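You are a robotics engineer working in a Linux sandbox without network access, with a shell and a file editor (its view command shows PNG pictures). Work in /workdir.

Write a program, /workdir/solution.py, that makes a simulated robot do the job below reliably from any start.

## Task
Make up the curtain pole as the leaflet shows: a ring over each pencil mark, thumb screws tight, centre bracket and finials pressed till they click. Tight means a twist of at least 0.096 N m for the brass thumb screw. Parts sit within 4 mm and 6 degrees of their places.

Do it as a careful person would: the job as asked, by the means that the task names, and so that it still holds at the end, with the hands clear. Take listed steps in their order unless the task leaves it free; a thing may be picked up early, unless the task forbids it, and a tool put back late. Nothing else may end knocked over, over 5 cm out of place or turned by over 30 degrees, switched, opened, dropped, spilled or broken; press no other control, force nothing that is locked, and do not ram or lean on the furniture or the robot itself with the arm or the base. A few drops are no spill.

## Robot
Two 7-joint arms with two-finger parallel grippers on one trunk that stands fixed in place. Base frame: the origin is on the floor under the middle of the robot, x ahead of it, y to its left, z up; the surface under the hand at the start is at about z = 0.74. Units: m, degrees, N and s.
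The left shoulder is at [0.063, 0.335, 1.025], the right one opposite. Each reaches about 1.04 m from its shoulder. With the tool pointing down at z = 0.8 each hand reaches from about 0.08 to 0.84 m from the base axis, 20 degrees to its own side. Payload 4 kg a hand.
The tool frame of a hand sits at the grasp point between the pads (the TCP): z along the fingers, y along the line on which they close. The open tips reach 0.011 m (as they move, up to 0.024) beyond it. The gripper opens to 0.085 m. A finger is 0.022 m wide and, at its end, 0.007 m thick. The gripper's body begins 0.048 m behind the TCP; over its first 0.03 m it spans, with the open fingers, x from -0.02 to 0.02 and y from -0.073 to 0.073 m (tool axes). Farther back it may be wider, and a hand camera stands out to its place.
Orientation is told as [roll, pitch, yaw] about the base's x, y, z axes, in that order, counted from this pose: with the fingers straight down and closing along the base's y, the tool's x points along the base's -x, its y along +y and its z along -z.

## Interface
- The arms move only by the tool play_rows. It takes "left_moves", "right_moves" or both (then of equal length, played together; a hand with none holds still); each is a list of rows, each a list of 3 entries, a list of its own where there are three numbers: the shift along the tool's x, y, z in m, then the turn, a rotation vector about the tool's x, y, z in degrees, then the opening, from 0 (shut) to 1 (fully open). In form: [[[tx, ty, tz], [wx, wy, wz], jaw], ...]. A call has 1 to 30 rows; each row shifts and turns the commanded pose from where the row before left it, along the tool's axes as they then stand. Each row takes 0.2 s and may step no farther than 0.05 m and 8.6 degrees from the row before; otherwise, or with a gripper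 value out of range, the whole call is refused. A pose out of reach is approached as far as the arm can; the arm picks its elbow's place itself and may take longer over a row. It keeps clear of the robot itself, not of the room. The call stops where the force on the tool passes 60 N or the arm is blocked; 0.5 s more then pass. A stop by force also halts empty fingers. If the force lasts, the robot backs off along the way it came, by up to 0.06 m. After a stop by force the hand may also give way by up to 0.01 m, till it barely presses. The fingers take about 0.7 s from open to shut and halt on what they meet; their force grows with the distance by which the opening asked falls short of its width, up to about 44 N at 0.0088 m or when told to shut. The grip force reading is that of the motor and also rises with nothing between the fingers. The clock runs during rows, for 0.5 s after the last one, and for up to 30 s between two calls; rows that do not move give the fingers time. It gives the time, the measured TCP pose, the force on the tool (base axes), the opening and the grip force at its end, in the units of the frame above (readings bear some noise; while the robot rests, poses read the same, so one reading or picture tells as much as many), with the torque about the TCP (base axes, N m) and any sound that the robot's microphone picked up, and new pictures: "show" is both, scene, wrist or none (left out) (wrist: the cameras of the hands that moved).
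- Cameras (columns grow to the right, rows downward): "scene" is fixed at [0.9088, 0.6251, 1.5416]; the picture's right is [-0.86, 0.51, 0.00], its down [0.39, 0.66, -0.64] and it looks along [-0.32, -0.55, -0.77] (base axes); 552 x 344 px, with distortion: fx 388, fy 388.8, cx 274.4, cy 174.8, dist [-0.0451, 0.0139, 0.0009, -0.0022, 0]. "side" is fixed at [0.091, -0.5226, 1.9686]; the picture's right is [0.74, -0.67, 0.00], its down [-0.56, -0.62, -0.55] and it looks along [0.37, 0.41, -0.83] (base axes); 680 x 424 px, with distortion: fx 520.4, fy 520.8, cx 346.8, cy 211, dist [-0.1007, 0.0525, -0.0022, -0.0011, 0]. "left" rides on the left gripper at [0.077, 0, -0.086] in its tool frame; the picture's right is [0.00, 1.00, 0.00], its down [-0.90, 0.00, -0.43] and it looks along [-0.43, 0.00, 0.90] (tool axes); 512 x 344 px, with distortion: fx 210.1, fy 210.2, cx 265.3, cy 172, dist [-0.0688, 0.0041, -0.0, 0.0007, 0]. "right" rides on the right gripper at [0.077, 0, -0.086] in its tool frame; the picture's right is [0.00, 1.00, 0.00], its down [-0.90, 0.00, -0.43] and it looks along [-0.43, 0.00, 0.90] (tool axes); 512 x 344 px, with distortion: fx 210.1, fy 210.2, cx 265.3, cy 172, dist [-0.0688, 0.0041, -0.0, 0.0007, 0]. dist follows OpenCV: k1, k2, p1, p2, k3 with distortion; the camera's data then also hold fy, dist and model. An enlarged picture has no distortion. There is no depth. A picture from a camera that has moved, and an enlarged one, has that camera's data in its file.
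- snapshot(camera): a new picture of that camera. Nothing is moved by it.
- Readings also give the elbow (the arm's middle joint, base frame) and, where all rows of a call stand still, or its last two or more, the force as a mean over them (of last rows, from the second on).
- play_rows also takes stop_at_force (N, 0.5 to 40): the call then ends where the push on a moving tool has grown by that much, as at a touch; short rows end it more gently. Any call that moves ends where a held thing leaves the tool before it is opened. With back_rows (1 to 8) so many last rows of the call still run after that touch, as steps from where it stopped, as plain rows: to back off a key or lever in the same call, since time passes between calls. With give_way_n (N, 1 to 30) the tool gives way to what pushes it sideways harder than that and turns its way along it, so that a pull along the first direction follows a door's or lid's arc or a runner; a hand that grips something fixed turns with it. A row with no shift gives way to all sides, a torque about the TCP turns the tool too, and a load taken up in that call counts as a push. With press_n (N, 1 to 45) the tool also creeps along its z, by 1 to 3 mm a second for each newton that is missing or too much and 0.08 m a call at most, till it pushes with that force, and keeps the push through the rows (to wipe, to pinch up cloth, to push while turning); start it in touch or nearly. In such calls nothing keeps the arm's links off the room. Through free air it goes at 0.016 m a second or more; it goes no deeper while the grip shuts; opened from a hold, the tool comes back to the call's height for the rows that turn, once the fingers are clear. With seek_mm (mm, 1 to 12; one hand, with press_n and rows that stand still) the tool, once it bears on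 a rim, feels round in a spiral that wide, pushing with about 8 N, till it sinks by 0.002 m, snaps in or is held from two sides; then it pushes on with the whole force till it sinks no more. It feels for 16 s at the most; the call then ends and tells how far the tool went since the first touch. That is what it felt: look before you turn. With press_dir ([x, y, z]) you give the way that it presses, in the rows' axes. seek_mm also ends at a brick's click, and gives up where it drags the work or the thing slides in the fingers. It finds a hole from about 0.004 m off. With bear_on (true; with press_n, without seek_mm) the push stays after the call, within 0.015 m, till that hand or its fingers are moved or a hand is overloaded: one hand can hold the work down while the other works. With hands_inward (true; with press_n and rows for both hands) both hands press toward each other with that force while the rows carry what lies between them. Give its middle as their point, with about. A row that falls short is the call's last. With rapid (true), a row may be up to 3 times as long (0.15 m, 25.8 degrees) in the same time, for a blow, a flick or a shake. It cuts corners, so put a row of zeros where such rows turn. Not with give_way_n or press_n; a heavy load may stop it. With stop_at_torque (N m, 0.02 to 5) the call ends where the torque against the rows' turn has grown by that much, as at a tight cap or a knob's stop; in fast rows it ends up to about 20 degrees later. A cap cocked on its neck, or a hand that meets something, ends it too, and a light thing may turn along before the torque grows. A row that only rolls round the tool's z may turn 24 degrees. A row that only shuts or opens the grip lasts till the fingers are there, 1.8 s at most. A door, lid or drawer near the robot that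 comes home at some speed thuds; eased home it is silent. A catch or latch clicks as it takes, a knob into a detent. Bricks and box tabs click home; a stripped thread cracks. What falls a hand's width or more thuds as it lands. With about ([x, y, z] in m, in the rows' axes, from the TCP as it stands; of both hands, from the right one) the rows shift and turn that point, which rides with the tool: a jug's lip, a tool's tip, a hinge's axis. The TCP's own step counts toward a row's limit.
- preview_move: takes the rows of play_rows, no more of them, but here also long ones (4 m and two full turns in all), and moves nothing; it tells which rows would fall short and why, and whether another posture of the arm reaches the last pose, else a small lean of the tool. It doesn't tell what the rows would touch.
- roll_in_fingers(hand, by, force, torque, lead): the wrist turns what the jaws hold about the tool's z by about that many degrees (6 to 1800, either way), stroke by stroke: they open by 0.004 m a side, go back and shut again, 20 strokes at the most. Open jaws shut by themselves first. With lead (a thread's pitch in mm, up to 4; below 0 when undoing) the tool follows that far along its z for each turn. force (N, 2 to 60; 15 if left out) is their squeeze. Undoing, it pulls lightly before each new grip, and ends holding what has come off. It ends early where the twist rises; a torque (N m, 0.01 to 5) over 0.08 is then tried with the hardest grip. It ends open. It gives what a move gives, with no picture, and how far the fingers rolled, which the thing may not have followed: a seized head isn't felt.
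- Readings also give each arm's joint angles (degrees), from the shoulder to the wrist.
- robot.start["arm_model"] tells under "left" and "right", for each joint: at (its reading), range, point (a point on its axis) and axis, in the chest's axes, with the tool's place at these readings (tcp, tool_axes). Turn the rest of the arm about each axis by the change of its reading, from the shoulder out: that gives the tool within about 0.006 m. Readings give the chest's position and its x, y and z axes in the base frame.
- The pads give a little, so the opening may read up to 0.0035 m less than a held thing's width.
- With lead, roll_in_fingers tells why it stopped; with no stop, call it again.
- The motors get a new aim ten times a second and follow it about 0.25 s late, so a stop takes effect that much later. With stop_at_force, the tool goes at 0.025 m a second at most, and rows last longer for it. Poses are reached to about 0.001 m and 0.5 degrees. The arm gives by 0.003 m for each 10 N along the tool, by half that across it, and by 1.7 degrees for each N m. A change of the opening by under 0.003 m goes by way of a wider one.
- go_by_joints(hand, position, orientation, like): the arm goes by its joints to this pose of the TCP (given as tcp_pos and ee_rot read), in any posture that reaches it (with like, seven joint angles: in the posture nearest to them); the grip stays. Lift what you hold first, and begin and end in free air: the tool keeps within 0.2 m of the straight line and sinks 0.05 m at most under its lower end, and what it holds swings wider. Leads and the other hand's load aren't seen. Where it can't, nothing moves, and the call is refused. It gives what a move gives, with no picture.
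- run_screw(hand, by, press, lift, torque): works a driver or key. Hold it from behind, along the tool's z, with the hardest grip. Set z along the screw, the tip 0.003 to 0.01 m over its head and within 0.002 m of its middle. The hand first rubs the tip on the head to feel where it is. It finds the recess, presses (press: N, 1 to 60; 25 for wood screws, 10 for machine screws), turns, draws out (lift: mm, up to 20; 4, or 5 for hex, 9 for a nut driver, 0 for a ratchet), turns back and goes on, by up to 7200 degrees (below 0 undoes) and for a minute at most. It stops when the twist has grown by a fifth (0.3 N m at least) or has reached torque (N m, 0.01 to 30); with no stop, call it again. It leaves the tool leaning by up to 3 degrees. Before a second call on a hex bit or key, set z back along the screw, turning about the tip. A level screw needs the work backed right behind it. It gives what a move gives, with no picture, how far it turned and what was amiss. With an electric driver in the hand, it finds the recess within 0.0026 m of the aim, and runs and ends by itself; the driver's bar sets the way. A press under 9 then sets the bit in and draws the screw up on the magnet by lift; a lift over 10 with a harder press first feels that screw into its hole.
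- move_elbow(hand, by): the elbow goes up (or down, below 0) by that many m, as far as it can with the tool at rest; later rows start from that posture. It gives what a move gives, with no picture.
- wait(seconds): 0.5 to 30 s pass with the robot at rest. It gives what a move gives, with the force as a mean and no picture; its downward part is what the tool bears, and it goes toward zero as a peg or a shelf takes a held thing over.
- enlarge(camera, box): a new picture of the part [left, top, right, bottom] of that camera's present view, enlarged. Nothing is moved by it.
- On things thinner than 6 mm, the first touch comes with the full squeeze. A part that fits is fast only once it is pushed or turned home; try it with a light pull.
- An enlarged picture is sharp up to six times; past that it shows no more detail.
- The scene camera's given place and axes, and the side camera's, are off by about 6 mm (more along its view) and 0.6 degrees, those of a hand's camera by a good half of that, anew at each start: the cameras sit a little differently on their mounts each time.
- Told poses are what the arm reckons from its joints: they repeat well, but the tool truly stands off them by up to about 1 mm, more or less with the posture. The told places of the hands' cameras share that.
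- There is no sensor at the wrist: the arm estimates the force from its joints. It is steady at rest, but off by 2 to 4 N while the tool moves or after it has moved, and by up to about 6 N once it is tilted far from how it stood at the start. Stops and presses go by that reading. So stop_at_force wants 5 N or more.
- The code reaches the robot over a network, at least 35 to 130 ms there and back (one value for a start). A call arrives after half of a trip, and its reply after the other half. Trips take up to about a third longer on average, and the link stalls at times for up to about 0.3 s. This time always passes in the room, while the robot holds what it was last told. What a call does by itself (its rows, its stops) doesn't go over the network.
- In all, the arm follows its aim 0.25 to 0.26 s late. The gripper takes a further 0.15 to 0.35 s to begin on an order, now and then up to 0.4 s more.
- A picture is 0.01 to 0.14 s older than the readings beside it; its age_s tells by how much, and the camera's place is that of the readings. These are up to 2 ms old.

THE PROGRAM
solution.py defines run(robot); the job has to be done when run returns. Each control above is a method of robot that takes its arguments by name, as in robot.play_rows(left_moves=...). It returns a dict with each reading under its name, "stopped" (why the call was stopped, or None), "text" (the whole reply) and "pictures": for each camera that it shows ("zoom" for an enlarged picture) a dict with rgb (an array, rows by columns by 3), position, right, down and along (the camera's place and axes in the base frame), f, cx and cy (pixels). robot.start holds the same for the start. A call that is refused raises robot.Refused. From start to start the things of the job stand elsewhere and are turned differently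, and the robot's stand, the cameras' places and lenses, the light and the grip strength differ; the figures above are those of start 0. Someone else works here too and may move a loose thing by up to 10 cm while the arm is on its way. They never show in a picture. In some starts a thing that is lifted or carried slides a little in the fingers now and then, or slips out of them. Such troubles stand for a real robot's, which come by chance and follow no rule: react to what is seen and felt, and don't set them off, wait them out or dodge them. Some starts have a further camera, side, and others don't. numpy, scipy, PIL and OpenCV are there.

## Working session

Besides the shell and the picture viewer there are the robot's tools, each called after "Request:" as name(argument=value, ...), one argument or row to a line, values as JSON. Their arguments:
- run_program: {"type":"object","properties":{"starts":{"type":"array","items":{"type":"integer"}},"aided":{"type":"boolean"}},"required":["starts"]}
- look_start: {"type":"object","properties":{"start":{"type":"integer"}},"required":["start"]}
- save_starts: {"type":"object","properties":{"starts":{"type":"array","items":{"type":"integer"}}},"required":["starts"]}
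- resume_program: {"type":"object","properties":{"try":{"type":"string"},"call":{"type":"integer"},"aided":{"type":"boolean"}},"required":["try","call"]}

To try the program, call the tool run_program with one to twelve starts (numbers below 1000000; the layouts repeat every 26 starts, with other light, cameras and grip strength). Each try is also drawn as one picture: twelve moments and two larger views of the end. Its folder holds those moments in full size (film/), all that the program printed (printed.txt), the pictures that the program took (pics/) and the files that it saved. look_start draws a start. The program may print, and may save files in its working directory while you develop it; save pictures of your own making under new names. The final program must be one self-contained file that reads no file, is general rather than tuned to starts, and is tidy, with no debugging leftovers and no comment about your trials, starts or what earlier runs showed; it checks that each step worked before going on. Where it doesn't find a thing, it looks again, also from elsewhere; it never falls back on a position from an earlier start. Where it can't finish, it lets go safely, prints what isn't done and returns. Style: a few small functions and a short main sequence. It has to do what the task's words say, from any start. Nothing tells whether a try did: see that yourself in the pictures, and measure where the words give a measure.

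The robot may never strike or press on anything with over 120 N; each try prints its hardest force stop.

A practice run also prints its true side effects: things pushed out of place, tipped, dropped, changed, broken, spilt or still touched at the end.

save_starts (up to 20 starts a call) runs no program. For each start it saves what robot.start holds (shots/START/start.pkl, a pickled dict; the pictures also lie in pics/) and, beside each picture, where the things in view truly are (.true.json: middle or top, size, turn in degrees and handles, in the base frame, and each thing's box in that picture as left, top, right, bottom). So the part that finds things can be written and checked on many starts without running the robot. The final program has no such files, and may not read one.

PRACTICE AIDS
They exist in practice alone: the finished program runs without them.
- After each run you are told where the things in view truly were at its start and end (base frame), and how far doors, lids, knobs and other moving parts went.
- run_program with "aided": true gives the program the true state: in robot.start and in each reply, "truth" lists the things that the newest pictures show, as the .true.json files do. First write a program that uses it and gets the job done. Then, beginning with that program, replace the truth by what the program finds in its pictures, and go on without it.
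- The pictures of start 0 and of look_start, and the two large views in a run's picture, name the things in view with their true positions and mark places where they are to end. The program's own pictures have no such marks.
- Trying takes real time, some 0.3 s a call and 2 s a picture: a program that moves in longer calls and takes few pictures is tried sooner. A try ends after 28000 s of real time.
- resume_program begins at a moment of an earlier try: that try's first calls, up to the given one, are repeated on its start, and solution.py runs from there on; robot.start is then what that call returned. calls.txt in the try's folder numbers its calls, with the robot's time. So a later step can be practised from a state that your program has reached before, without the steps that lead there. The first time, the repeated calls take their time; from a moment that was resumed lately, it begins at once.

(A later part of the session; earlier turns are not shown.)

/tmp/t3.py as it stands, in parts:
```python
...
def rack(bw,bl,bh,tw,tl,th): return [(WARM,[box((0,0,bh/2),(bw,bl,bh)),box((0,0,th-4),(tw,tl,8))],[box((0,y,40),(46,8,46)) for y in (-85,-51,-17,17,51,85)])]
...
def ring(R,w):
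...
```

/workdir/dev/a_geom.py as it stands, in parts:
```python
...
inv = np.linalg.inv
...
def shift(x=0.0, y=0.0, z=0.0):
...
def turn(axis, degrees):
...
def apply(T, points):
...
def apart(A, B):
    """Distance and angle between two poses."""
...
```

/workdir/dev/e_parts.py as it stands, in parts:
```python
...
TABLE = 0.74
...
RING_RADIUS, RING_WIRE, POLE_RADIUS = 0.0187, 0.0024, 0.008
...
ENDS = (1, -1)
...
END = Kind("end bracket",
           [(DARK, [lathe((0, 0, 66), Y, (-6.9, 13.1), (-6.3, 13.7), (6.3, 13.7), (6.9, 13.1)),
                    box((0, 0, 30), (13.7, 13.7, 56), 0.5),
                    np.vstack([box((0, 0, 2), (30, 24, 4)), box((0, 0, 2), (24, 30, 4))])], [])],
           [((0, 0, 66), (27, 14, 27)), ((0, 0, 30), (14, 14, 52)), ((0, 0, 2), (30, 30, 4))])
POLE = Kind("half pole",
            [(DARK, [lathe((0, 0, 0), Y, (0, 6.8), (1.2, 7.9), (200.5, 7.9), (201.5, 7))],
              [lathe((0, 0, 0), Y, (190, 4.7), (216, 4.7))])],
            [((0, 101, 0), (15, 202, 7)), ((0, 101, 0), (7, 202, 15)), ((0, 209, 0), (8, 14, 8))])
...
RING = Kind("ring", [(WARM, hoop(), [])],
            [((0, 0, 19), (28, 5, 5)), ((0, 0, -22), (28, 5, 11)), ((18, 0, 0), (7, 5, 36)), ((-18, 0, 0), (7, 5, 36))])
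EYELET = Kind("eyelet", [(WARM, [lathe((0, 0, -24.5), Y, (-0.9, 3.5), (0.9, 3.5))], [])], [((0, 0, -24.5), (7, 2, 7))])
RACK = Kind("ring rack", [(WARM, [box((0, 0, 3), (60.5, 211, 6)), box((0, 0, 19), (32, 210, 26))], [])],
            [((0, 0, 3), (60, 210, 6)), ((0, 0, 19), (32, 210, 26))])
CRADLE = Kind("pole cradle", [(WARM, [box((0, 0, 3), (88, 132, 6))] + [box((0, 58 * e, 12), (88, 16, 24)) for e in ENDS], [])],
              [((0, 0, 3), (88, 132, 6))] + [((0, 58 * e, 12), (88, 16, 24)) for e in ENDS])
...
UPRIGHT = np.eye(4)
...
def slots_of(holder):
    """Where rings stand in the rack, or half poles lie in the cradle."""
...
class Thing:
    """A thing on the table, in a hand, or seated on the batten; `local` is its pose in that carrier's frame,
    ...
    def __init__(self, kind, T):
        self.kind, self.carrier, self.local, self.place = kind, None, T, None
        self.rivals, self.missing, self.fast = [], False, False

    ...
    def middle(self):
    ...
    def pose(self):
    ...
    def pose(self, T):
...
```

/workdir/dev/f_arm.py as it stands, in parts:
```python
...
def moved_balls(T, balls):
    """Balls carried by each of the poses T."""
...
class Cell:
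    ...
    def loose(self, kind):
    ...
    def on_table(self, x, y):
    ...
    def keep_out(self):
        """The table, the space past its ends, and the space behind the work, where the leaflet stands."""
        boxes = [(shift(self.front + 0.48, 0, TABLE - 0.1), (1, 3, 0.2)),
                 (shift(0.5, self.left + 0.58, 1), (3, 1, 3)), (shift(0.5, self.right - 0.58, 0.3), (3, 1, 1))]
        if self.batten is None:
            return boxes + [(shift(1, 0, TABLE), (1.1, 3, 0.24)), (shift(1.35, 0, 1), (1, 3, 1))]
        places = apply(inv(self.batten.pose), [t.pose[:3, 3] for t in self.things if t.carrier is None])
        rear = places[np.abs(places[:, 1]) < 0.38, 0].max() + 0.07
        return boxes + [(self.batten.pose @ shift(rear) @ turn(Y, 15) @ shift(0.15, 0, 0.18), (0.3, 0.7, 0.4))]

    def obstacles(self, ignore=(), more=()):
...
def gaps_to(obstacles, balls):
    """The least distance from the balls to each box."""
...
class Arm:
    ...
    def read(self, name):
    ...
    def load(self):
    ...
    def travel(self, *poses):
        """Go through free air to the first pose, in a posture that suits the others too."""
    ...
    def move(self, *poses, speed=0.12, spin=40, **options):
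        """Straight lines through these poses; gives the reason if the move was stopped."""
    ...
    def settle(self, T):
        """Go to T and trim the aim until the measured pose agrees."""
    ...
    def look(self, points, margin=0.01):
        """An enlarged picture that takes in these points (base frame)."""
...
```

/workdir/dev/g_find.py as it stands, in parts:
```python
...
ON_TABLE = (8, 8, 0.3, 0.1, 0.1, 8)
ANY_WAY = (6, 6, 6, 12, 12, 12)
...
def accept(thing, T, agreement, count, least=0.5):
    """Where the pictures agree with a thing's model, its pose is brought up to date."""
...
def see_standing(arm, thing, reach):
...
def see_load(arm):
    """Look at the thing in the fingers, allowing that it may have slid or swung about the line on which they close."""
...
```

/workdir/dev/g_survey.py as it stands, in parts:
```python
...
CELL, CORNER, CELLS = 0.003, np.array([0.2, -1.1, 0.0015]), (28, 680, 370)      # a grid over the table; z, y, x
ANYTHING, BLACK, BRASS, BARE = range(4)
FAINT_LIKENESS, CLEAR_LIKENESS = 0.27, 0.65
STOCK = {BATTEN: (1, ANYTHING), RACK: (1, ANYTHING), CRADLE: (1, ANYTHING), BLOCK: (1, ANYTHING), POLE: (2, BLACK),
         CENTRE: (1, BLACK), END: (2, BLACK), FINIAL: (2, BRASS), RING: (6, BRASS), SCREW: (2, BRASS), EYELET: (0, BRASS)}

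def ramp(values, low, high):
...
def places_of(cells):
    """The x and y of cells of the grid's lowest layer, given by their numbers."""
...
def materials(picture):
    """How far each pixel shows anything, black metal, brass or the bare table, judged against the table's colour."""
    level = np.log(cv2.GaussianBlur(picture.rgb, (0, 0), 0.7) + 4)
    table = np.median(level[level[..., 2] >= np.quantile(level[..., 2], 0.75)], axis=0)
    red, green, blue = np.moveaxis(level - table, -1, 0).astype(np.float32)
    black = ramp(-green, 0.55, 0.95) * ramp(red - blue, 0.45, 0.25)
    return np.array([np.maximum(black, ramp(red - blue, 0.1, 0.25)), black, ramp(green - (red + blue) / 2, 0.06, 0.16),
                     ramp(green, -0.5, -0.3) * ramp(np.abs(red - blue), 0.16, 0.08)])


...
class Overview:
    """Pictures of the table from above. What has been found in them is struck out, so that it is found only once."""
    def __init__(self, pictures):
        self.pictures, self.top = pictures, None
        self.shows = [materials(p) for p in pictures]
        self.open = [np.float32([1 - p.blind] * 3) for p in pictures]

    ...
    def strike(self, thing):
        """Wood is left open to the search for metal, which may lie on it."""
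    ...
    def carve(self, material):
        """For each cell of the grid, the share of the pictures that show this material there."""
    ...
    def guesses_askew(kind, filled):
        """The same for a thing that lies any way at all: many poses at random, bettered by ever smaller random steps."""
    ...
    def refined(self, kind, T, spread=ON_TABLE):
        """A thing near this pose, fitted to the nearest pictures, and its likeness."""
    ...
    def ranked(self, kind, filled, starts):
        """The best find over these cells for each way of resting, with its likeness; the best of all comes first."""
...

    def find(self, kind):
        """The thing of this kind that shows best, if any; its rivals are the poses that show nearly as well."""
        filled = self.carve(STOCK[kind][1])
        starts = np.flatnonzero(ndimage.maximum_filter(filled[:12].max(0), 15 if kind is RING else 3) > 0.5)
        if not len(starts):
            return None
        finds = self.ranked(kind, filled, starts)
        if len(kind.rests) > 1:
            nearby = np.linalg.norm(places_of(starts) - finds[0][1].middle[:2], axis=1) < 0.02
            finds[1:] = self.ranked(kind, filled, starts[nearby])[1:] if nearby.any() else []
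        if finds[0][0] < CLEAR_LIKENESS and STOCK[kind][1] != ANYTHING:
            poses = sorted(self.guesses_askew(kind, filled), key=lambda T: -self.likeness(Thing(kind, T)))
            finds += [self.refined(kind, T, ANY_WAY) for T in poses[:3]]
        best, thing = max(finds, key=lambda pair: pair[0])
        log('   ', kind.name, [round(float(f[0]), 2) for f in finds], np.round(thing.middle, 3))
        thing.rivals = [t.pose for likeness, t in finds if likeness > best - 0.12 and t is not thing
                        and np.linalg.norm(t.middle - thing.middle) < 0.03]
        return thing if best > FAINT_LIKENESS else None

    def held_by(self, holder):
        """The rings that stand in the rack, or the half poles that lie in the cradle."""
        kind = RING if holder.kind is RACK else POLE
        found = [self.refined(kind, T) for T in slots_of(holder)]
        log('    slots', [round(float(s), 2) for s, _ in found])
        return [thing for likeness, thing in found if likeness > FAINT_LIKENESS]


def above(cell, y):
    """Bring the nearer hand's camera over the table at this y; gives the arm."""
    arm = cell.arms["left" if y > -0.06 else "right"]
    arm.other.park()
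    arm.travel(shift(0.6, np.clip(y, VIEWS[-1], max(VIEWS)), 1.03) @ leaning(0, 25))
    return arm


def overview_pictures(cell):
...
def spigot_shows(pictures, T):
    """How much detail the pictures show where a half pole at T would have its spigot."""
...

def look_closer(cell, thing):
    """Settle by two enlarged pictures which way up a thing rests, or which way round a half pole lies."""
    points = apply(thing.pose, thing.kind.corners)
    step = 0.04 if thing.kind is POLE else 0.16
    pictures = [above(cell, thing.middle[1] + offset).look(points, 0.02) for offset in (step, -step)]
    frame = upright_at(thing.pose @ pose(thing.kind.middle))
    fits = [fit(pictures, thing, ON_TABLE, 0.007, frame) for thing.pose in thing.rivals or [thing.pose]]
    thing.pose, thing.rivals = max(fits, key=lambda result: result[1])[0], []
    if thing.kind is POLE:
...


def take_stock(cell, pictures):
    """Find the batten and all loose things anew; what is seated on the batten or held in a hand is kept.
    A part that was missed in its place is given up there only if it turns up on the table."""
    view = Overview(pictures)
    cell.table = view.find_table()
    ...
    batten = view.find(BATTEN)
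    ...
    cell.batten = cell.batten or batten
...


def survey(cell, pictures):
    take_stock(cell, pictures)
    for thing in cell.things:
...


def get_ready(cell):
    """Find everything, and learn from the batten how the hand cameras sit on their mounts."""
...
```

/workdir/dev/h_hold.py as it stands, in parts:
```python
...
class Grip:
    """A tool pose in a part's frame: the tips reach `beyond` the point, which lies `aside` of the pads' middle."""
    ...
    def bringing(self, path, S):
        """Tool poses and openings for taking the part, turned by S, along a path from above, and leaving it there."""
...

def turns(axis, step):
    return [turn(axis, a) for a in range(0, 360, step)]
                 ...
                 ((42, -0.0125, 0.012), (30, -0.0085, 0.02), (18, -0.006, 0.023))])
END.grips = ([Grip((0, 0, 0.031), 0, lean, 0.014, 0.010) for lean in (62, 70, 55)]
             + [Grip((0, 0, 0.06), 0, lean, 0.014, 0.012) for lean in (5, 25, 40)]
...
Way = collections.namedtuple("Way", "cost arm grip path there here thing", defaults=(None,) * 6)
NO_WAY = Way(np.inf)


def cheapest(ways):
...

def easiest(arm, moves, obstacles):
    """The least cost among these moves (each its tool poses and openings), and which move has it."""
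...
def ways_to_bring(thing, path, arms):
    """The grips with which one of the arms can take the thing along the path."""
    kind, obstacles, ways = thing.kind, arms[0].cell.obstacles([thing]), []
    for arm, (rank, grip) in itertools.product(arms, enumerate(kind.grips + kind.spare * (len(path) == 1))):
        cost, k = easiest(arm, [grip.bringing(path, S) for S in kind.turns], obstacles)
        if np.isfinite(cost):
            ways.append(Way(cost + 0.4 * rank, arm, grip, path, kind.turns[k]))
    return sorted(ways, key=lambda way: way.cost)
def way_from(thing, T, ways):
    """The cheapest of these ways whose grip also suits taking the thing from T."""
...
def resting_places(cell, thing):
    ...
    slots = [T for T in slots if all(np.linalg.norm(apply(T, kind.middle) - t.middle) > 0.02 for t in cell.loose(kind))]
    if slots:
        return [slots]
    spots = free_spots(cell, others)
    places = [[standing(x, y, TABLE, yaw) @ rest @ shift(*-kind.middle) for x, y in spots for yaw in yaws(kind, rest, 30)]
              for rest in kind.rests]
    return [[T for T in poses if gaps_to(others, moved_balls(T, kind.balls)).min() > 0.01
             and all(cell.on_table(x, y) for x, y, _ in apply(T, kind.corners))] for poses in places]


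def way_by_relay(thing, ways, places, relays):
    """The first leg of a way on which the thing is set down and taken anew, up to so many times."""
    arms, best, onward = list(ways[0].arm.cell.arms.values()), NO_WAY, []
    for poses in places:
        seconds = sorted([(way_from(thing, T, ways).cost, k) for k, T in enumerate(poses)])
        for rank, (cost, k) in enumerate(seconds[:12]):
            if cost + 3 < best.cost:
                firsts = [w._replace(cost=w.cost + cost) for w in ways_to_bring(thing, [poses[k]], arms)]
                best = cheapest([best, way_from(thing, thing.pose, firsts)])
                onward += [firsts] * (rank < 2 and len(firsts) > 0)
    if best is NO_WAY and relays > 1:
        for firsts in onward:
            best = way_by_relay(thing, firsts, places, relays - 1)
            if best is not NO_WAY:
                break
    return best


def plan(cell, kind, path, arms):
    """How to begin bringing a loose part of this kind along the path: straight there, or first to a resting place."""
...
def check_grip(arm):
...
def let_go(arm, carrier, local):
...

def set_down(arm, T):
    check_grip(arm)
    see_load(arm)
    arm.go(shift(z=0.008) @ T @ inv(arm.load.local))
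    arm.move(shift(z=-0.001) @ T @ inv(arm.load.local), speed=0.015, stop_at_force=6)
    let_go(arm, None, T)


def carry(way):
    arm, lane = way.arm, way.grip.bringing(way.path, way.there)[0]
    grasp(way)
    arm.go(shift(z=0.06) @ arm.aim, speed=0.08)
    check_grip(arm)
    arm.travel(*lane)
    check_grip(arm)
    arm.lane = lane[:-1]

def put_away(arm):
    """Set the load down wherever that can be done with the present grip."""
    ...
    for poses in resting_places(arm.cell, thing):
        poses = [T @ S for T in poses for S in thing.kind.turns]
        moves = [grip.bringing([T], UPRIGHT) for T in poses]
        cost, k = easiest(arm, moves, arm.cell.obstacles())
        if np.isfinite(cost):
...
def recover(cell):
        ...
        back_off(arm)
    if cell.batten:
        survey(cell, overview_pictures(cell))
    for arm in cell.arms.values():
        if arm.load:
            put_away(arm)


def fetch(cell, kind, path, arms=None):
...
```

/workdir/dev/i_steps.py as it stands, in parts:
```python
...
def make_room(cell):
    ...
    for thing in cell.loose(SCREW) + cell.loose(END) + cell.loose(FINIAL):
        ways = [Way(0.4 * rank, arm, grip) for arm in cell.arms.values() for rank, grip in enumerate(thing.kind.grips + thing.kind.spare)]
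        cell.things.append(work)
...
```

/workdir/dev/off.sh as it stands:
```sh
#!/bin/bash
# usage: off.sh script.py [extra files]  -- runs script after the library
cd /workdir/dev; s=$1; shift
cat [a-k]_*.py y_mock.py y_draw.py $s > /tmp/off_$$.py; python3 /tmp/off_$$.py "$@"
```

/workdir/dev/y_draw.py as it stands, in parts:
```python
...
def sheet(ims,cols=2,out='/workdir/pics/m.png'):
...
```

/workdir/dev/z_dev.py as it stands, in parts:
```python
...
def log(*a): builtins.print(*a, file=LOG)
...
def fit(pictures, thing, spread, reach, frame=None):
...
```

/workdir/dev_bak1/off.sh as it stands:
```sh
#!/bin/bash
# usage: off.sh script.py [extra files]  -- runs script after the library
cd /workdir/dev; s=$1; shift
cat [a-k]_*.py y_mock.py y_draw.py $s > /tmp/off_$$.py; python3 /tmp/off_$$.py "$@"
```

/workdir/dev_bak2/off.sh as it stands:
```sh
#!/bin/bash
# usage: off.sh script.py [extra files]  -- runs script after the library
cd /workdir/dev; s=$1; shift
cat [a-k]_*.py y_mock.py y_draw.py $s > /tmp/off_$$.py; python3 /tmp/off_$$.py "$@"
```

View /workdir/pics/m2.png

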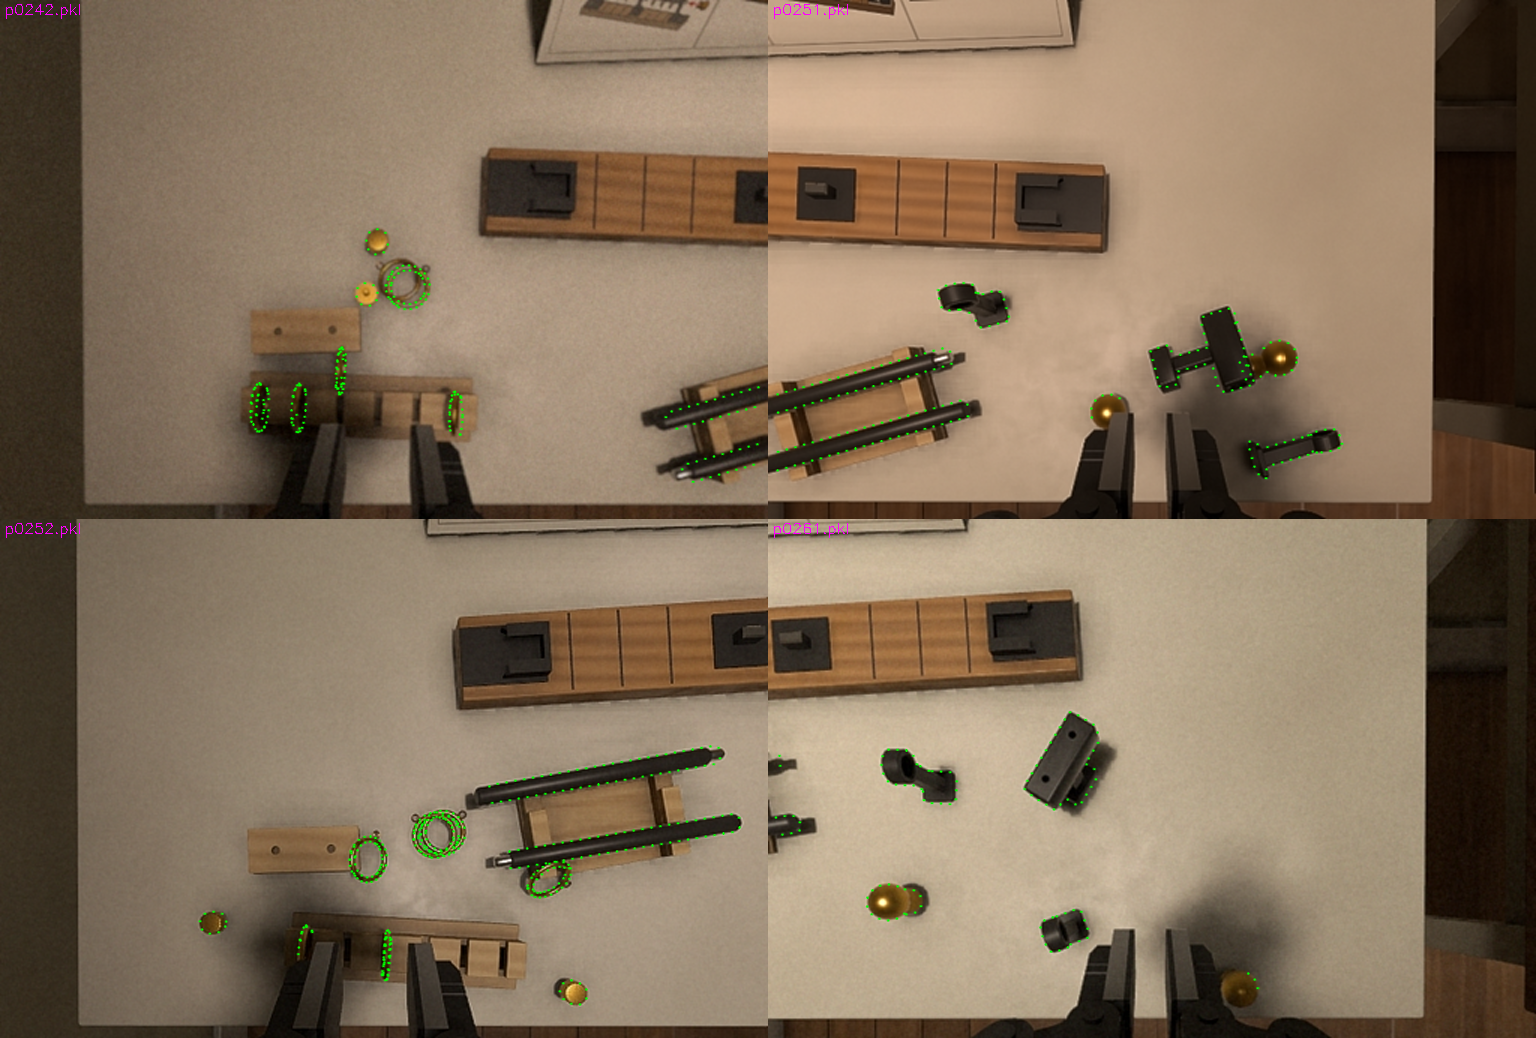

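```bash
cd /workdir/dev && python3 - <<'EOF'
def rep(a,b):
    global s
    assert s.count(a)==1,(a,s.count(a))
    s=s.replace(a,b)
s=open('g_survey.py').read()
a=s.index('    def find(self, kind):'); b=s.index('    def held_by(')
s=s[:a]+'''    def find(self, kind):
        """The thing of this kind that shows best, if any; its rivals are the resting poses that show about as well."""
        filled = self.carve(STOCK[kind][1])
        starts = np.flatnonzero(ndimage.maximum_filter(filled[:20].max(0), 15 if kind is RING else 3) > 0.5)
        if not len(starts):
            return None
        best, thing = self.ranked(kind, filled, starts)[0]
        if STOCK[kind][1] != ANYTHING:
            T = max(self.guesses_askew(kind, filled), key=lambda T: self.likeness(Thing(kind, T)))
            likeness, askew = self.refined(kind, T, ANY_WAY)
            log('      askew', round(float(best), 2), round(float(likeness), 2))
            if likeness > best + 0.04:
                best, thing, askew.doubtful = likeness, askew, True
            nearest = np.argsort(np.linalg.norm(places_of(starts) - thing.middle[:2], axis=1))[:100]
            thing.rivals = [t.pose for likeness, t in self.ranked(kind, filled, starts[nearest]) if likeness > best - 0.12]
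            thing.doubtful |= len(thing.rivals) > 1
        log('   ', kind.name, round(float(best), 2), np.round(thing.middle, 3), thing.doubtful, len(thing.rivals))
        return thing if best > LEAST_LIKENESS else None

'''+s[b:]
rep('FAINT_LIKENESS, CLEAR_LIKENESS = 0.27, 0.65','LEAST_LIKENESS = 0.27')
rep('FAINT_LIKENESS]','LEAST_LIKENESS]')
rep('''def above(cell, y):
    """Bring the nearer hand's camera over the table at this y; gives the arm."""''','''def above(cell, y, x=0.6):
    """Bring the nearer hand's camera over the table; gives the arm."""''')
rep('arm.travel(shift(0.6, np.clip','arm.travel(shift(x, np.clip')
a=s.index('def look_closer('); b=s.index('def take_stock(')
s=s[:a]+'''def roll_of(cell, pictures, ring):
    """A ring's pose with its eyelet where brass shows beside the hoop; one that shows nowhere is down in the rack."""
    view = Overview(pictures)
    for thing in cell.things:
        view.strike(thing)
    rolled = [ring.pose @ turn(Y, degrees) for degrees in range(0, 360, 5)]
    likeness = [view.likeness(Thing(EYELET, T)) for T in rolled]
    log('    eyelet', 5 * np.argmax(likeness), round(float(max(likeness)), 2))
    return rolled[np.argmax(likeness if max(likeness) > LEAST_LIKENESS else [T[2, 2] for T in rolled])]


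def look_closer(cell, thing):
    """Settle by two enlarged pictures how a thing lies, and which way round if it is a half pole or a ring."""
    points, step = apply(thing.pose, thing.kind.corners), 0.04 if thing.kind is POLE else 0.16
    pictures = [above(cell, thing.middle[1] + step * k, 0.6 + 0.04 * k).look(points, 0.02) for k in ENDS]
    believed, frame = thing.pose, pose(thing.middle)
    trials = [(T, ON_TABLE, 0) for T in thing.rivals] + [(T, ANY_WAY, 0.1) for T in [believed] + thing.rivals[:1]]
    fits = [(fit(pictures, Thing(thing.kind, T), spread, 0.007, frame, thing), handicap) for T, spread, handicap in trials]
    accept(thing, *max(fits, key=lambda pair: pair[0][1] - pair[1])[0])
    if thing.kind is RING:
        thing.pose = roll_of(cell, pictures, thing)
    if thing.kind is POLE:
        thing.pose = max(thing.pose, thing.pose @ shift(y=0.2015) @ turn(Z, 180), key=lambda T: spigot_shows(pictures, T))
    log('    CLOSER', thing.kind.name, np.round(thing.middle, 4), np.round(thing.pose[:3, 1], 2), np.round(thing.pose[:3, 2], 2))


'''+s[b:]
rep('''    fits = [(fit(pictures, Thing(thing.kind, T), spread, 0.007, frame, thing), handicap) for T, spread, handicap in trials]
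''','''    fits = [(fit(pictures, thing, spread, 0.007, frame), handicap) for thing.pose, spread, handicap in trials]
    thing.pose = believed
''')
rep('''        return [thing for likeness, thing in found if''','''        for _, thing in found:
            thing.rivals, thing.doubtful = [thing.pose], kind is POLE
        return [thing for likeness, thing in found if''')
a=s.index('def survey('); b=s.index('def get_ready(')
s=s[:a]+'''def settle_doubts(cell, kinds):
    """Look closer at the loose things of these kinds, and at all that the overview left in doubt."""
    for thing in cell.things:
        if thing.carrier is None and (thing.doubtful or thing.kind in kinds):
            look_closer(cell, thing)


'''+s[b:]
rep('''            thing.rivals, thing.doubtful = [thing.pose], kind is POLE
''','''            thing.rivals = [thing.pose]
''')
rep('''    survey(cell, pictures)
''','''    take_stock(cell, pictures)
    settle_doubts(cell, [POLE])
''')
open('g_survey.py','w').write(s)

s=open('e_parts.py').read()
rep("self.rivals, self.missing, self.fast = [], False, False","self.rivals, self.doubtful, self.missing, self.fast = [], False, False, False")
open('e_parts.py','w').write(s)
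s=open('f_arm.py').read()
rep("shift(self.front + 0.48, 0, TABLE - 0.1), (1, 3, 0.2)","shift(self.front + 0.48, 0, TABLE - 0.1), (1, 3, 0.1984)")
open('f_arm.py','w').write(s)

s=open('h_hold.py').read()
rep('''def turns(axis, step):''','''def across_ring(roll, lean, depth):
    """A grip on the outside of a ring, with the pads' corners this deep behind its plane."""
    lean_sin, lean_cos = np.sin(np.radians(lean)), np.cos(np.radians(lean))
    grip = Grip((0, 0, 0), 90, lean, 2 * (RING_RADIUS + RING_WIRE), depth * lean_sin, (0.011 - depth * lean_cos) * (lean < 90))
    grip.pose = turn(Y, roll) @ grip.pose
    return grip


def turns(axis, step):''')
rep('''END.grips = (''','''RING.spare = [across_ring(roll, lean, depth) for depth in (0.005, 0.0022) for lean in (55, 90, 40)
              for roll in (0, 30, -30, 60, -60, 120, -120, 150, -150, 180)]
END.grips = (''')
rep('''def easiest(''','''def rated_grips(kind, spare):
    """Grips with a cost for their rank."""
    return [(0.4 * k, g) for k, g in enumerate(kind.grips)] + [(3 + 0.1 * k, g) for k, g in enumerate(kind.spare) if spare]


def easiest(''')
rep('''(rank, grip) in itertools.product(arms, enumerate(kind.grips + kind.spare * (len(path) == 1))):''','''(rating, grip) in itertools.product(arms, rated_grips(kind, spare=len(path) == 1)):''')
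rep('Way(cost + 0.4 * rank,','Way(cost + rating,')
rep('''    if slots:
        return [slots]
    spots''','''    spots''')
rep('''    return [[T for T in poses if gaps_to(others, moved_balls(T, kind.balls)).min() > 0.01
             and all(cell.on_table(x, y) for x, y, _ in apply(T, kind.corners))] for poses in places]''',
'''    return [slots] + [[T for T in poses if gaps_to(others, moved_balls(T, kind.balls)).min() > 0.01
                       and all(cell.on_table(x, y) for x, y, _ in apply(T, kind.corners))] for poses in places]''')
a=s.index('def way_by_relay('); b=s.index('def plan(')
s=s[:a]+'''def way_by_relay(thing, ways, places, relays):
    """The first leg of a way on which the thing is set down and taken anew, up to so many times."""
    arms, best, onward = list(ways[0].arm.cell.arms.values()), NO_WAY, []
    for poses in places:
        for cost, k in sorted((way_from(thing, T, ways).cost, k) for k, T in enumerate(poses))[:12]:
            if cost + 3 < best.cost:
                firsts = [w._replace(cost=w.cost + cost) for w in ways_to_bring(thing, [CLEARANCE @ poses[k]], arms)]
                best = cheapest([best, way_from(thing, thing.pose, firsts)])
                onward += firsts
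    if best is NO_WAY and onward and relays > 1:
        one_per_grip = {(way.arm, way.grip): way for way in sorted(onward, key=lambda way: -way.cost)}
        return way_by_relay(thing, sorted(one_per_grip.values(), key=lambda way: way.cost), places, relays - 1)
    return best


'''+s[b:]
rep('''NO_WAY = Way(np.inf)
''','''NO_WAY = Way(np.inf)
CLEARANCE = shift(z=0.003)       # a part may be let go this far over its resting place if the fingers are in the way
''')
a=s.index('def set_down('); b=s.index('def carry(')
s=s[:a]+'''def set_down(arm, T):
    """Lower the load to the resting place under T; a rack or cradle there is looked at first."""
    check_grip(arm)
    see_load(arm)
    T = inv(CLEARANCE) @ T
    for holder in arm.cell.loose(RACK) + arm.cell.loose(CRADLE):
        if any(apart(T, slot)[0] < 0.002 for slot in slots_of(holder)):
            in_holder = inv(holder.pose) @ T
            see_standing(arm, holder, 0.004)
            T = holder.pose @ in_holder
    arm.settle(shift(z=0.024) @ T @ inv(arm.load.local))
    arm.move(shift(z=-0.025) @ arm.aim, speed=0.02, stop_at_force=7)
    let_go(arm, None, T)


'''+s[b:]
rep('''        poses = [T @ S for T in poses for S in thing.kind.turns]
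        moves = [grip.bringing([T], UPRIGHT) for T in poses]
        cost, k = easiest(arm, moves, arm.cell.obstacles())''','''        poses = [CLEARANCE @ T @ S for T in poses for S in thing.kind.turns]
        moves = [grip.bringing([T], UPRIGHT) for T in poses]
        cost, k = easiest(arm, moves, arm.cell.obstacles())''')
rep('''    if cell.batten:
        survey(cell, overview_pictures(cell))
    for arm in cell.arms.values():
        if arm.load:
            put_away(arm)
''','''    if cell.batten:
        take_stock(cell, overview_pictures(cell))
    for arm in cell.arms.values():
        if arm.load:
            put_away(arm)
    settle_doubts(cell, [POLE, RING])
''')
open('h_hold.py','w').write(s)
s=open('i_steps.py').read()
rep('''[Way(0.4 * rank, arm, grip) for arm in cell.arms.values() for rank, grip in enumerate(thing.kind.grips + thing.kind.spare)]''','''[Way(rating, arm, grip) for arm in cell.arms.values() for rating, grip in rated_grips(thing.kind, spare=True)]''')
open('i_steps.py','w').write(s)
EOF
V=1 ./off.sh y_dropsurvey.txt 032_start201 032_start202 032_start205 | cut -c1-110
```

```text
    batten 0.94 [ 0.793 -0.085  0.758] False 0
    ring rack 0.85 [0.604 0.281 0.756] False 0
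    slots [0.53, 0.53, 0.02, 0.03, 0.04, 0.31]
    pole cradle 0.71 [ 0.596 -0.106  0.752] False 0
    slots [0.58, 0.6]
    screw block 0.83 [0.675 0.331 0.749] False 0
      askew 0.7 0.78
    centre bracket 0.78 [ 0.645 -0.423  0.758] True 1
      askew 0.82 0.72
    end bracket 0.82 [ 0.692 -0.225  0.78 ] False 1
      askew 0.7 0.73
    end bracket 0.7 [ 0.562 -0.514  0.754] True 2
      askew 0.87 0.85
    finial 0.87 [ 0.642 -0.487  0.755] False 1
      askew 0.83 0.86
    finial 0.83 [ 0.587 -0.342  0.755] False 1
      askew 0.36 0.53
    ring 0.53 [0.639 0.297 0.767] True 0
      askew 0.36 0.26
    ring 0.36 [0.715 0.237 0.742] False 1
      askew 0.13 0.23
    ring 0.23 [0.746 0.26  0.758] True 0
      askew 0.73 0.69
    thumb screw 0.73 [0.757 0.265 0.751] True 3
      askew 0.72 0.69
    thumb screw 0.72 [0.71  0.275 0.751] True 3
032_start201 21s 18
   batten [0.791, -0.085, 0.758] 0 -> [ 2. -0. -0.] 0 0
   half pole [0.568, -0.109, 0.764] 90 -> [ 2.  2. -0.] 0 1
   end bracket [0.69, -0.225, 0.779] 0 -> [2. 0. 1.] 0 1
   half pole [0.616, -0.095, 0.764] 90 -> [2. 3. 0.] 0 1
   end bracket [0.561, -0.513, 0.754] 92 -> [ 1. -1.  0.] 91 2
   ring [0.604, 0.366, 0.778] 0 -> [ 2. -0.  0.] 90 1
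   ring [0.603, 0.332, 0.778] 0 -> [3. 0. 0.] 90 1
   ring [0.633, 0.297, 0.774] 118 -> [ 6.  0. -7.] 89 0
   ring [0.723, 0.246, 0.746] 78 -> [-8. -9. -4.] 0 1
   ring [0.717, 0.233, 0.742] 90 -> [-2.  4.  0.] 0 1
   ring [0.598, 0.197, 0.778] 15 -> [ 1. -0.  0.] 90 1
   centre bracket [0.643, -0.422, 0.764] 83 -> [ 2. -1. -6.] 76 1
   thumb screw [0.707, 0.275, 0.751] 180 -> [ 3. -0.  0.] 180 3
   finial [0.586, -0.342, 0.755] 83 -> [ 1. -0. -0.] 83 1
   thumb screw [0.754, 0.264, 0.751] 0 -> [3. 1. 0.] 0 3
   finial [0.641, -0.489, 0.755] 82 -> [1. 2. 0.] 83 1
    batten 0.95 [ 0.802 -0.007  0.758] False 0
    ring rack 0.83 [0.577 0.102 0.756] False 0
    slots [0.51, 0.53, 0.04, 0.07, 0.08, 0.04]
    pole cradle 0.63 [ 0.602 -0.174  0.752] False 0
    slots [0.54, 0.53]
    screw block 0.92 [0.685 0.197 0.749] False 0
      askew 0.75 0.79
    centre bracket 0.75 [ 0.883 -0.341  0.781] False 1
      askew 0.79 0.87
    end bracket 0.87 [ 0.683 -0.695  0.781] True 1
      askew 0.79 0.79
    end bracket 0.79 [ 0.776 -0.421  0.751] True 2
      askew 0.85 0.85
    finial 0.85 [ 0.765 -0.465  0.755] False 1
      askew 0.79 0.82
    finial 0.79 [ 0.672 -0.349  0.755] False 1
      askew 0.36 0.6
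    ring 0.6 [0.588 0.123 0.785] True 0
      askew 0.36 0.3
    ring 0.36 [ 0.642 -0.009  0.742] False 1
      askew 0.32 0.29
    ring 0.32 [0.644 0.115 0.742] False 1
      askew 0.31 0.33
    ring 0.31 [0.632 0.014 0.742] False 1
      askew 0.8 0.75
    thumb screw 0.8 [0.617 0.347 0.751] True 3
      askew 0.64 0.64
    thumb screw 0.64 [0.753 0.067 0.751] True 2
032_start202 25s 19
   batten [0.803, -0.01, 0.758] 0 -> [-1.  3. -0.] 0 0
   half pole [0.579, -0.188, 0.764] 90 -> [-1.  2. -0.] 0 1
   end bracket [0.776, -0.424, 0.751] 96 -> [-0.  3.  0.] 96 2
   half pole [0.622, -0.162, 0.764] 90 -> [-5.  9. -0.] 0 1
   end bracket [0.683, -0.698, 0.779] 0 -> [-0.  3.  2.] 1 1
   ring [0.593, 0.184, 0.778] 1 -> [-2.  1.  0.] 90 1
   ring [0.587, 0.15, 0.778] 1 -> [-2.  2.  0.] 90 1
   ring [0.589, 0.119, 0.78] 42 -> [-1.  4.  5.] 74 0
   ring [0.644, 0.115, 0.742] 90 -> [0. 0. 0.] 0 1
   ring [0.635, 0.007, 0.746] 98 -> [-3.  7. -4.] 0 1
   ring [0.643, -0.008, 0.742] 90 -> [-1. -1.  0.] 0 1
   centre bracket [0.885, -0.344, 0.781] 0 -> [-2.  3. -0.] 0 1
   thumb screw [0.62, 0.345, 0.751] 0 -> [-3.  2. -0.] 0 3
   finial [0.674, -0.351, 0.755] 82 -> [-2.  2. -0.] 83 1
   thumb screw [0.755, 0.059, 0.75] 91 -> [-2.  8.  1.] 180 2
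   finial [0.766, -0.468, 0.755] 82 -> [-1.  3.  0.] 83 1
    batten 0.98 [ 0.847 -0.043  0.758] False 0
    ring rack 0.84 [0.623 0.275 0.756] False 0
    slots [0.04, 0.07, 0.42, 0.04, 0.36, 0.4]
    pole cradle 0.63 [0.67  0.037 0.752] False 0
    slots [0.67, 0.71]
    screw block 0.7 [0.725 0.333 0.749] False 0
      askew 0.88 0.71
    centre bracket 0.88 [ 0.796 -0.504  0.753] False 1
      askew 0.84 0.19
    end bracket 0.84 [ 0.729 -0.332  0.78 ] False 1
      askew 0.79 0.17
    end bracket 0.79 [ 0.648 -0.361  0.78 ] False 1
      askew 0.79 0.8
    finial 0.79 [ 0.63  -0.272  0.765] False 1
      askew 0.75 0.78
    finial 0.75 [ 0.691 -0.189  0.755] False 1
      askew 0.22 0.33
    ring 0.33 [0.7   0.335 0.771] True 1
      askew 0.23 0.35
    ring 0.35 [0.708 0.119 0.8  ] True 0
      askew 0.23 0.31
    ring 0.31 [0.719 0.156 0.756] True 0
      askew 0.63 0.63
    thumb screw 0.63 [0.856 0.3   0.751] True 3
      askew 0.48 0.44
    thumb screw 0.48 [0.721 0.166 0.751] True 3
032_start205 25s 19
   batten [0.847, -0.043, 0.758] 0 -> [ 0.  0. -0.] 0 0
   half pole [0.645, 0.037, 0.764] 90 -> [ 0. -2.  0.] 0 1
   end bracket [0.647, -0.362, 0.779] 0 -> [1. 1. 1.] 0 1
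   half pole [0.706, 0.033, 0.771] 90 -> [ 0. -4. -7.] 0 1
   end bracket [0.728, -0.333, 0.779] 0 -> [1. 1. 1.] 0 1
   ring [0.691, 0.352, 0.754] 116 -> [  9. -17.  17.] 82 1
   ring [0.685, 0.319, 0.753] 117 -> [15. 16. 18.] 82 1
   ring [0.626, 0.29, 0.778] 0 -> [1. 1. 0.] 90 1
   ring [0.734, 0.256, 0.742] 90 -> [-34.  79.  29.] 82 1
   ring [0.613, 0.224, 0.778] 0 -> [-0.  2.  0.] 90 1
   ring [0.606, 0.191, 0.778] 14 -> [ 0.  2. -0.] 90 1
   centre bracket [0.796, -0.504, 0.753] 90 -> [ 0.  0. -0.] 90 1
   thumb screw [0.72, 0.165, 0.751] 0 -> [ 1.  1. -0.] 0 3
   finial [0.63, -0.274, 0.765] 0 -> [ 0.  2. -0.] 0 1
   thumb screw [0.856, 0.299, 0.751] 180 -> [ 0.  1. -0.] 180 3
   finial [0.69, -0.191, 0.755] 81 -> [ 1.  2. -0.] 83 1
```

```bash
cd /workdir/dev; cat > y_mat.txt <<'EOF'
import glob,os,re
ims=[]
for a in sys.argv[1:]:
    run,k=a.split(':')
    fs=sorted(glob.glob(f'/workdir/runs/{run}/p0*.pkl'))
    p=load(fs[int(k)]); m=materials(p); ims+=[p.rgb.astype('u1'),(255*np.dstack([m[BRASS],m[BRASS]*0.6,m[BLACK]])).astype('u1')]
sheet(ims,2,'/workdir/pics/m2.png')
EOF
./off.sh y_mat.txt 032_start205:-6 032_start205:-7 032_start201:-6
```

```text
(no output)
```

View /workdir/pics/m2.png

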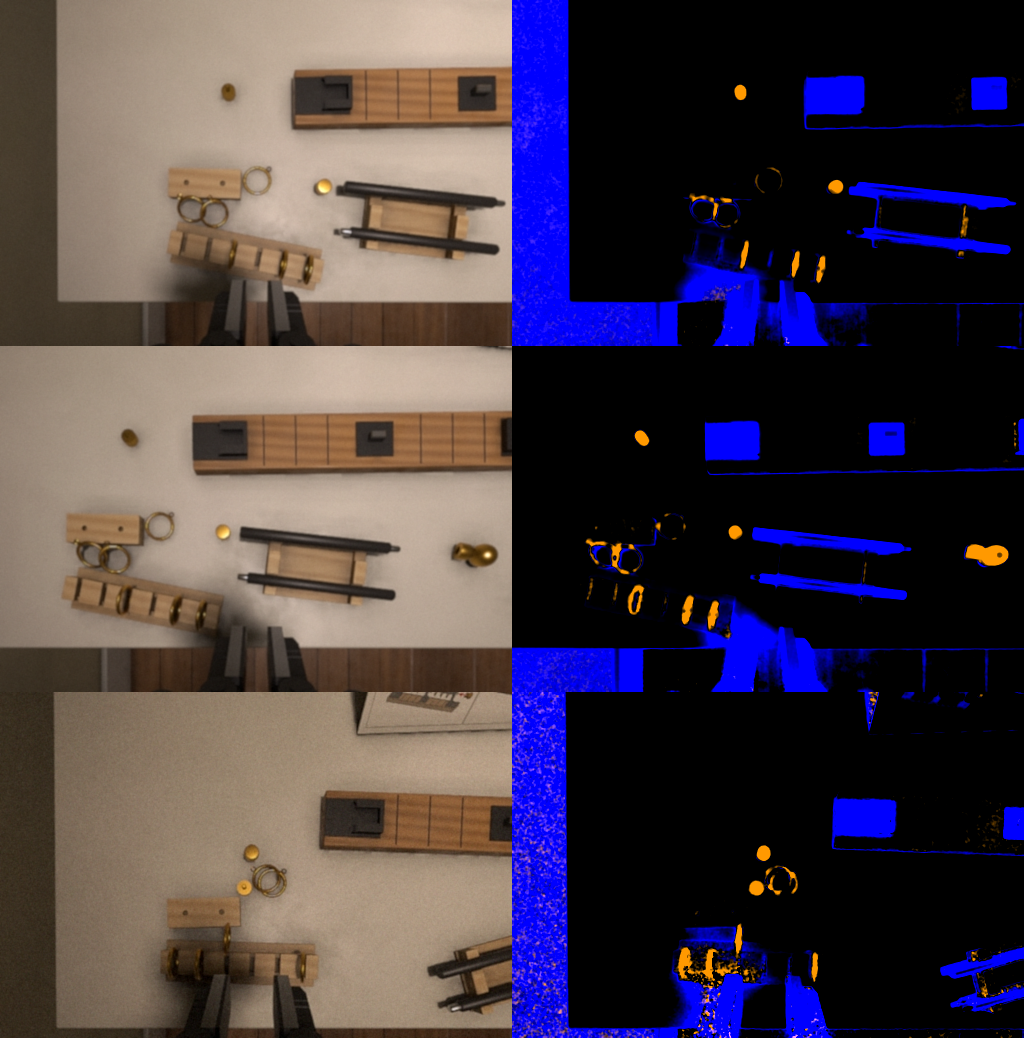

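```bash
cd /workdir/dev && python3 - <<'EOF'
def rep(a,b):
    global s
    assert s.count(a)==1,(a,s.count(a))
    s=s.replace(a,b)
s=open('g_survey.py').read()
rep("ANYTHING, BLACK, BRASS, BARE = range(4)","ANYTHING, BLACK, BRASS, WIRE, BARE = range(5)")
rep("RING: (6, BRASS)","RING: (6, WIRE)")
rep('''shows anything, black metal, brass or the bare table, judged against the table's colour."""''','''shows anything, black metal, brass, thin wire or the bare table, judged by the table's colour."""''')
rep('''    return np.array([np.maximum(black, ramp(red - blue, 0.1, 0.25)), black, ramp(green - (red + blue) / 2, 0.06, 0.16),
                     ramp(green''','''    wire = ramp(cv2.morphologyEx(2 * blue - red, cv2.MORPH_BLACKHAT, np.ones((7, 7), np.uint8)), 0.15, 0.5)
    return np.array([np.maximum(black, ramp(red - blue, 0.1, 0.25)), black, ramp(green - (red + blue) / 2, 0.06, 0.16), wire,
                     ramp(green''')
rep("np.float32([1 - p.blind] * 3)","np.float32([1 - p.blind] * 4)")
open('g_survey.py','w').write(s)
EOF
sed -i 's/m\[BRASS\],m\[BRASS\]\*0.6,m\[BLACK\]/m[WIRE],m[WIRE],m[WIRE]/' y_mat.txt; ./off.sh y_mat.txt 032_start205:-6 032_start205:-7 032_start201:-6; cp ../pics/m2.png ../pics/m3.png;  V=1 ./off.sh y_dropsurvey.txt 032_start201 032_start202 032_start204 032_start205 | grep -B1 "ring\|slots" | grep -v "bracket\|pole\|batten\|^--\|screw\|finial" | cut -c1-110
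```

```text
    ring rack 0.85 [0.604 0.281 0.756] False 0
    slots [0.42, 0.49, 0.1, 0.06, 0.12, 0.33]
    slots [0.58, 0.6]
      askew 0.48 0.61
    ring 0.61 [0.636 0.297 0.773] True 0
      askew 0.48 0.57
    ring 0.57 [0.76  0.046 0.759] True 0
      askew 0.48 0.59
    ring 0.59 [ 0.975 -0.208  0.76 ] True 0
   ring [0.604, 0.366, 0.778] 0 -> [ 2. -0.  0.] 90 1
   ring [0.603, 0.332, 0.778] 0 -> [3. 0. 0.] 90 1
   ring [0.633, 0.297, 0.774] 118 -> [ 3.  0. -1.] 89 0
   ring [0.723, 0.246, 0.746] 78 -> [-87.  51.  27.] 89 0
   ring [0.717, 0.233, 0.742] 90 -> [-81.  64.  31.] 89 0
   ring [0.598, 0.197, 0.778] 15 -> [ 1. -0.  0.] 90 1
    ring rack 0.83 [0.577 0.102 0.756] False 0
    slots [0.5, 0.51, 0.06, 0.14, 0.18, 0.16]
    slots [0.54, 0.53]
      askew 0.69 0.55
    ring 0.69 [0.641 0.118 0.742] False 1
      askew 0.6 0.55
    ring 0.6 [0.632 0.014 0.742] False 1
      askew 0.62 0.43
    ring 0.62 [ 0.642 -0.009  0.742] False 1
      askew 0.22 0.56
    ring 0.56 [0.786 0.138 0.76 ] True 0
   ring [0.593, 0.184, 0.778] 1 -> [-2.  1.  0.] 90 1
   ring [0.587, 0.15, 0.778] 1 -> [-2.  2.  0.] 90 1
   ring [0.589, 0.119, 0.78] 42 -> [-4. 33. -2.] 90 1
   ring [0.644, 0.115, 0.742] 90 -> [-3.  3.  0.] 0 1
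   ring [0.635, 0.007, 0.746] 98 -> [-3.  7. -4.] 0 1
   ring [0.643, -0.008, 0.742] 90 -> [-1. -1.  0.] 0 1
    ring rack 0.87 [0.578 0.238 0.756] False 0
    slots [0.51, 0.08, 0.52, 0.05, 0.08, 0.05]
    slots [0.62, 0.73]
      askew 0.5 0.73
    ring 0.73 [0.66  0.27  0.751] True 0
      askew 0.5 0.62
    ring 0.62 [ 0.809 -0.099  0.78 ] True 0
      askew 0.5 0.63
    ring 0.63 [ 0.821 -0.138  0.761] True 0
      askew 0.5 0.64
    ring 0.64 [0.642 0.11  0.755] True 0
   ring [0.583, 0.324, 0.778] 0 -> [-0. -0.  0.] 90 1
   ring [0.665, 0.271, 0.754] 84 -> [-5. -1. -3.] 138 0
   ring [0.58, 0.256, 0.778] 0 -> [-2. -1.  0.] 90 1
   ring [0.688, 0.213, 0.746] 85 -> [-28.  57.   5.] 138 0
   ring [0.691, 0.2, 0.742] 90 -> [-31.  70.   9.] 138 0
   ring [0.644, 0.105, 0.754] 63 -> [-2.  5.  1.] 47 0
    ring rack 0.84 [0.623 0.275 0.756] False 0
    slots [0.13, 0.15, 0.48, 0.08, 0.42, 0.43]
    slots [0.67, 0.71]
      askew 0.54 0.68
    ring 0.68 [0.802 0.096 0.765] True 0
      askew 0.54 0.66
    ring 0.66 [ 0.799 -0.107  0.778] True 0
      askew 0.54 0.63
    ring 0.63 [ 0.801 -0.063  0.774] True 0
   ring [0.691, 0.352, 0.754] 116 -> [-64. -61.  24.] 90 1
   ring [0.685, 0.319, 0.753] 117 -> [-58. -28.  25.] 90 1
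   ring [0.626, 0.29, 0.778] 0 -> [1. 1. 0.] 90 1
   ring [0.734, 0.256, 0.742] 90 -> [-107.   35.   36.] 90 1
   ring [0.613, 0.224, 0.778] 0 -> [-0.  2.  0.] 90 1
   ring [0.606, 0.191, 0.778] 14 -> [ 0.  2. -0.] 90 1
```

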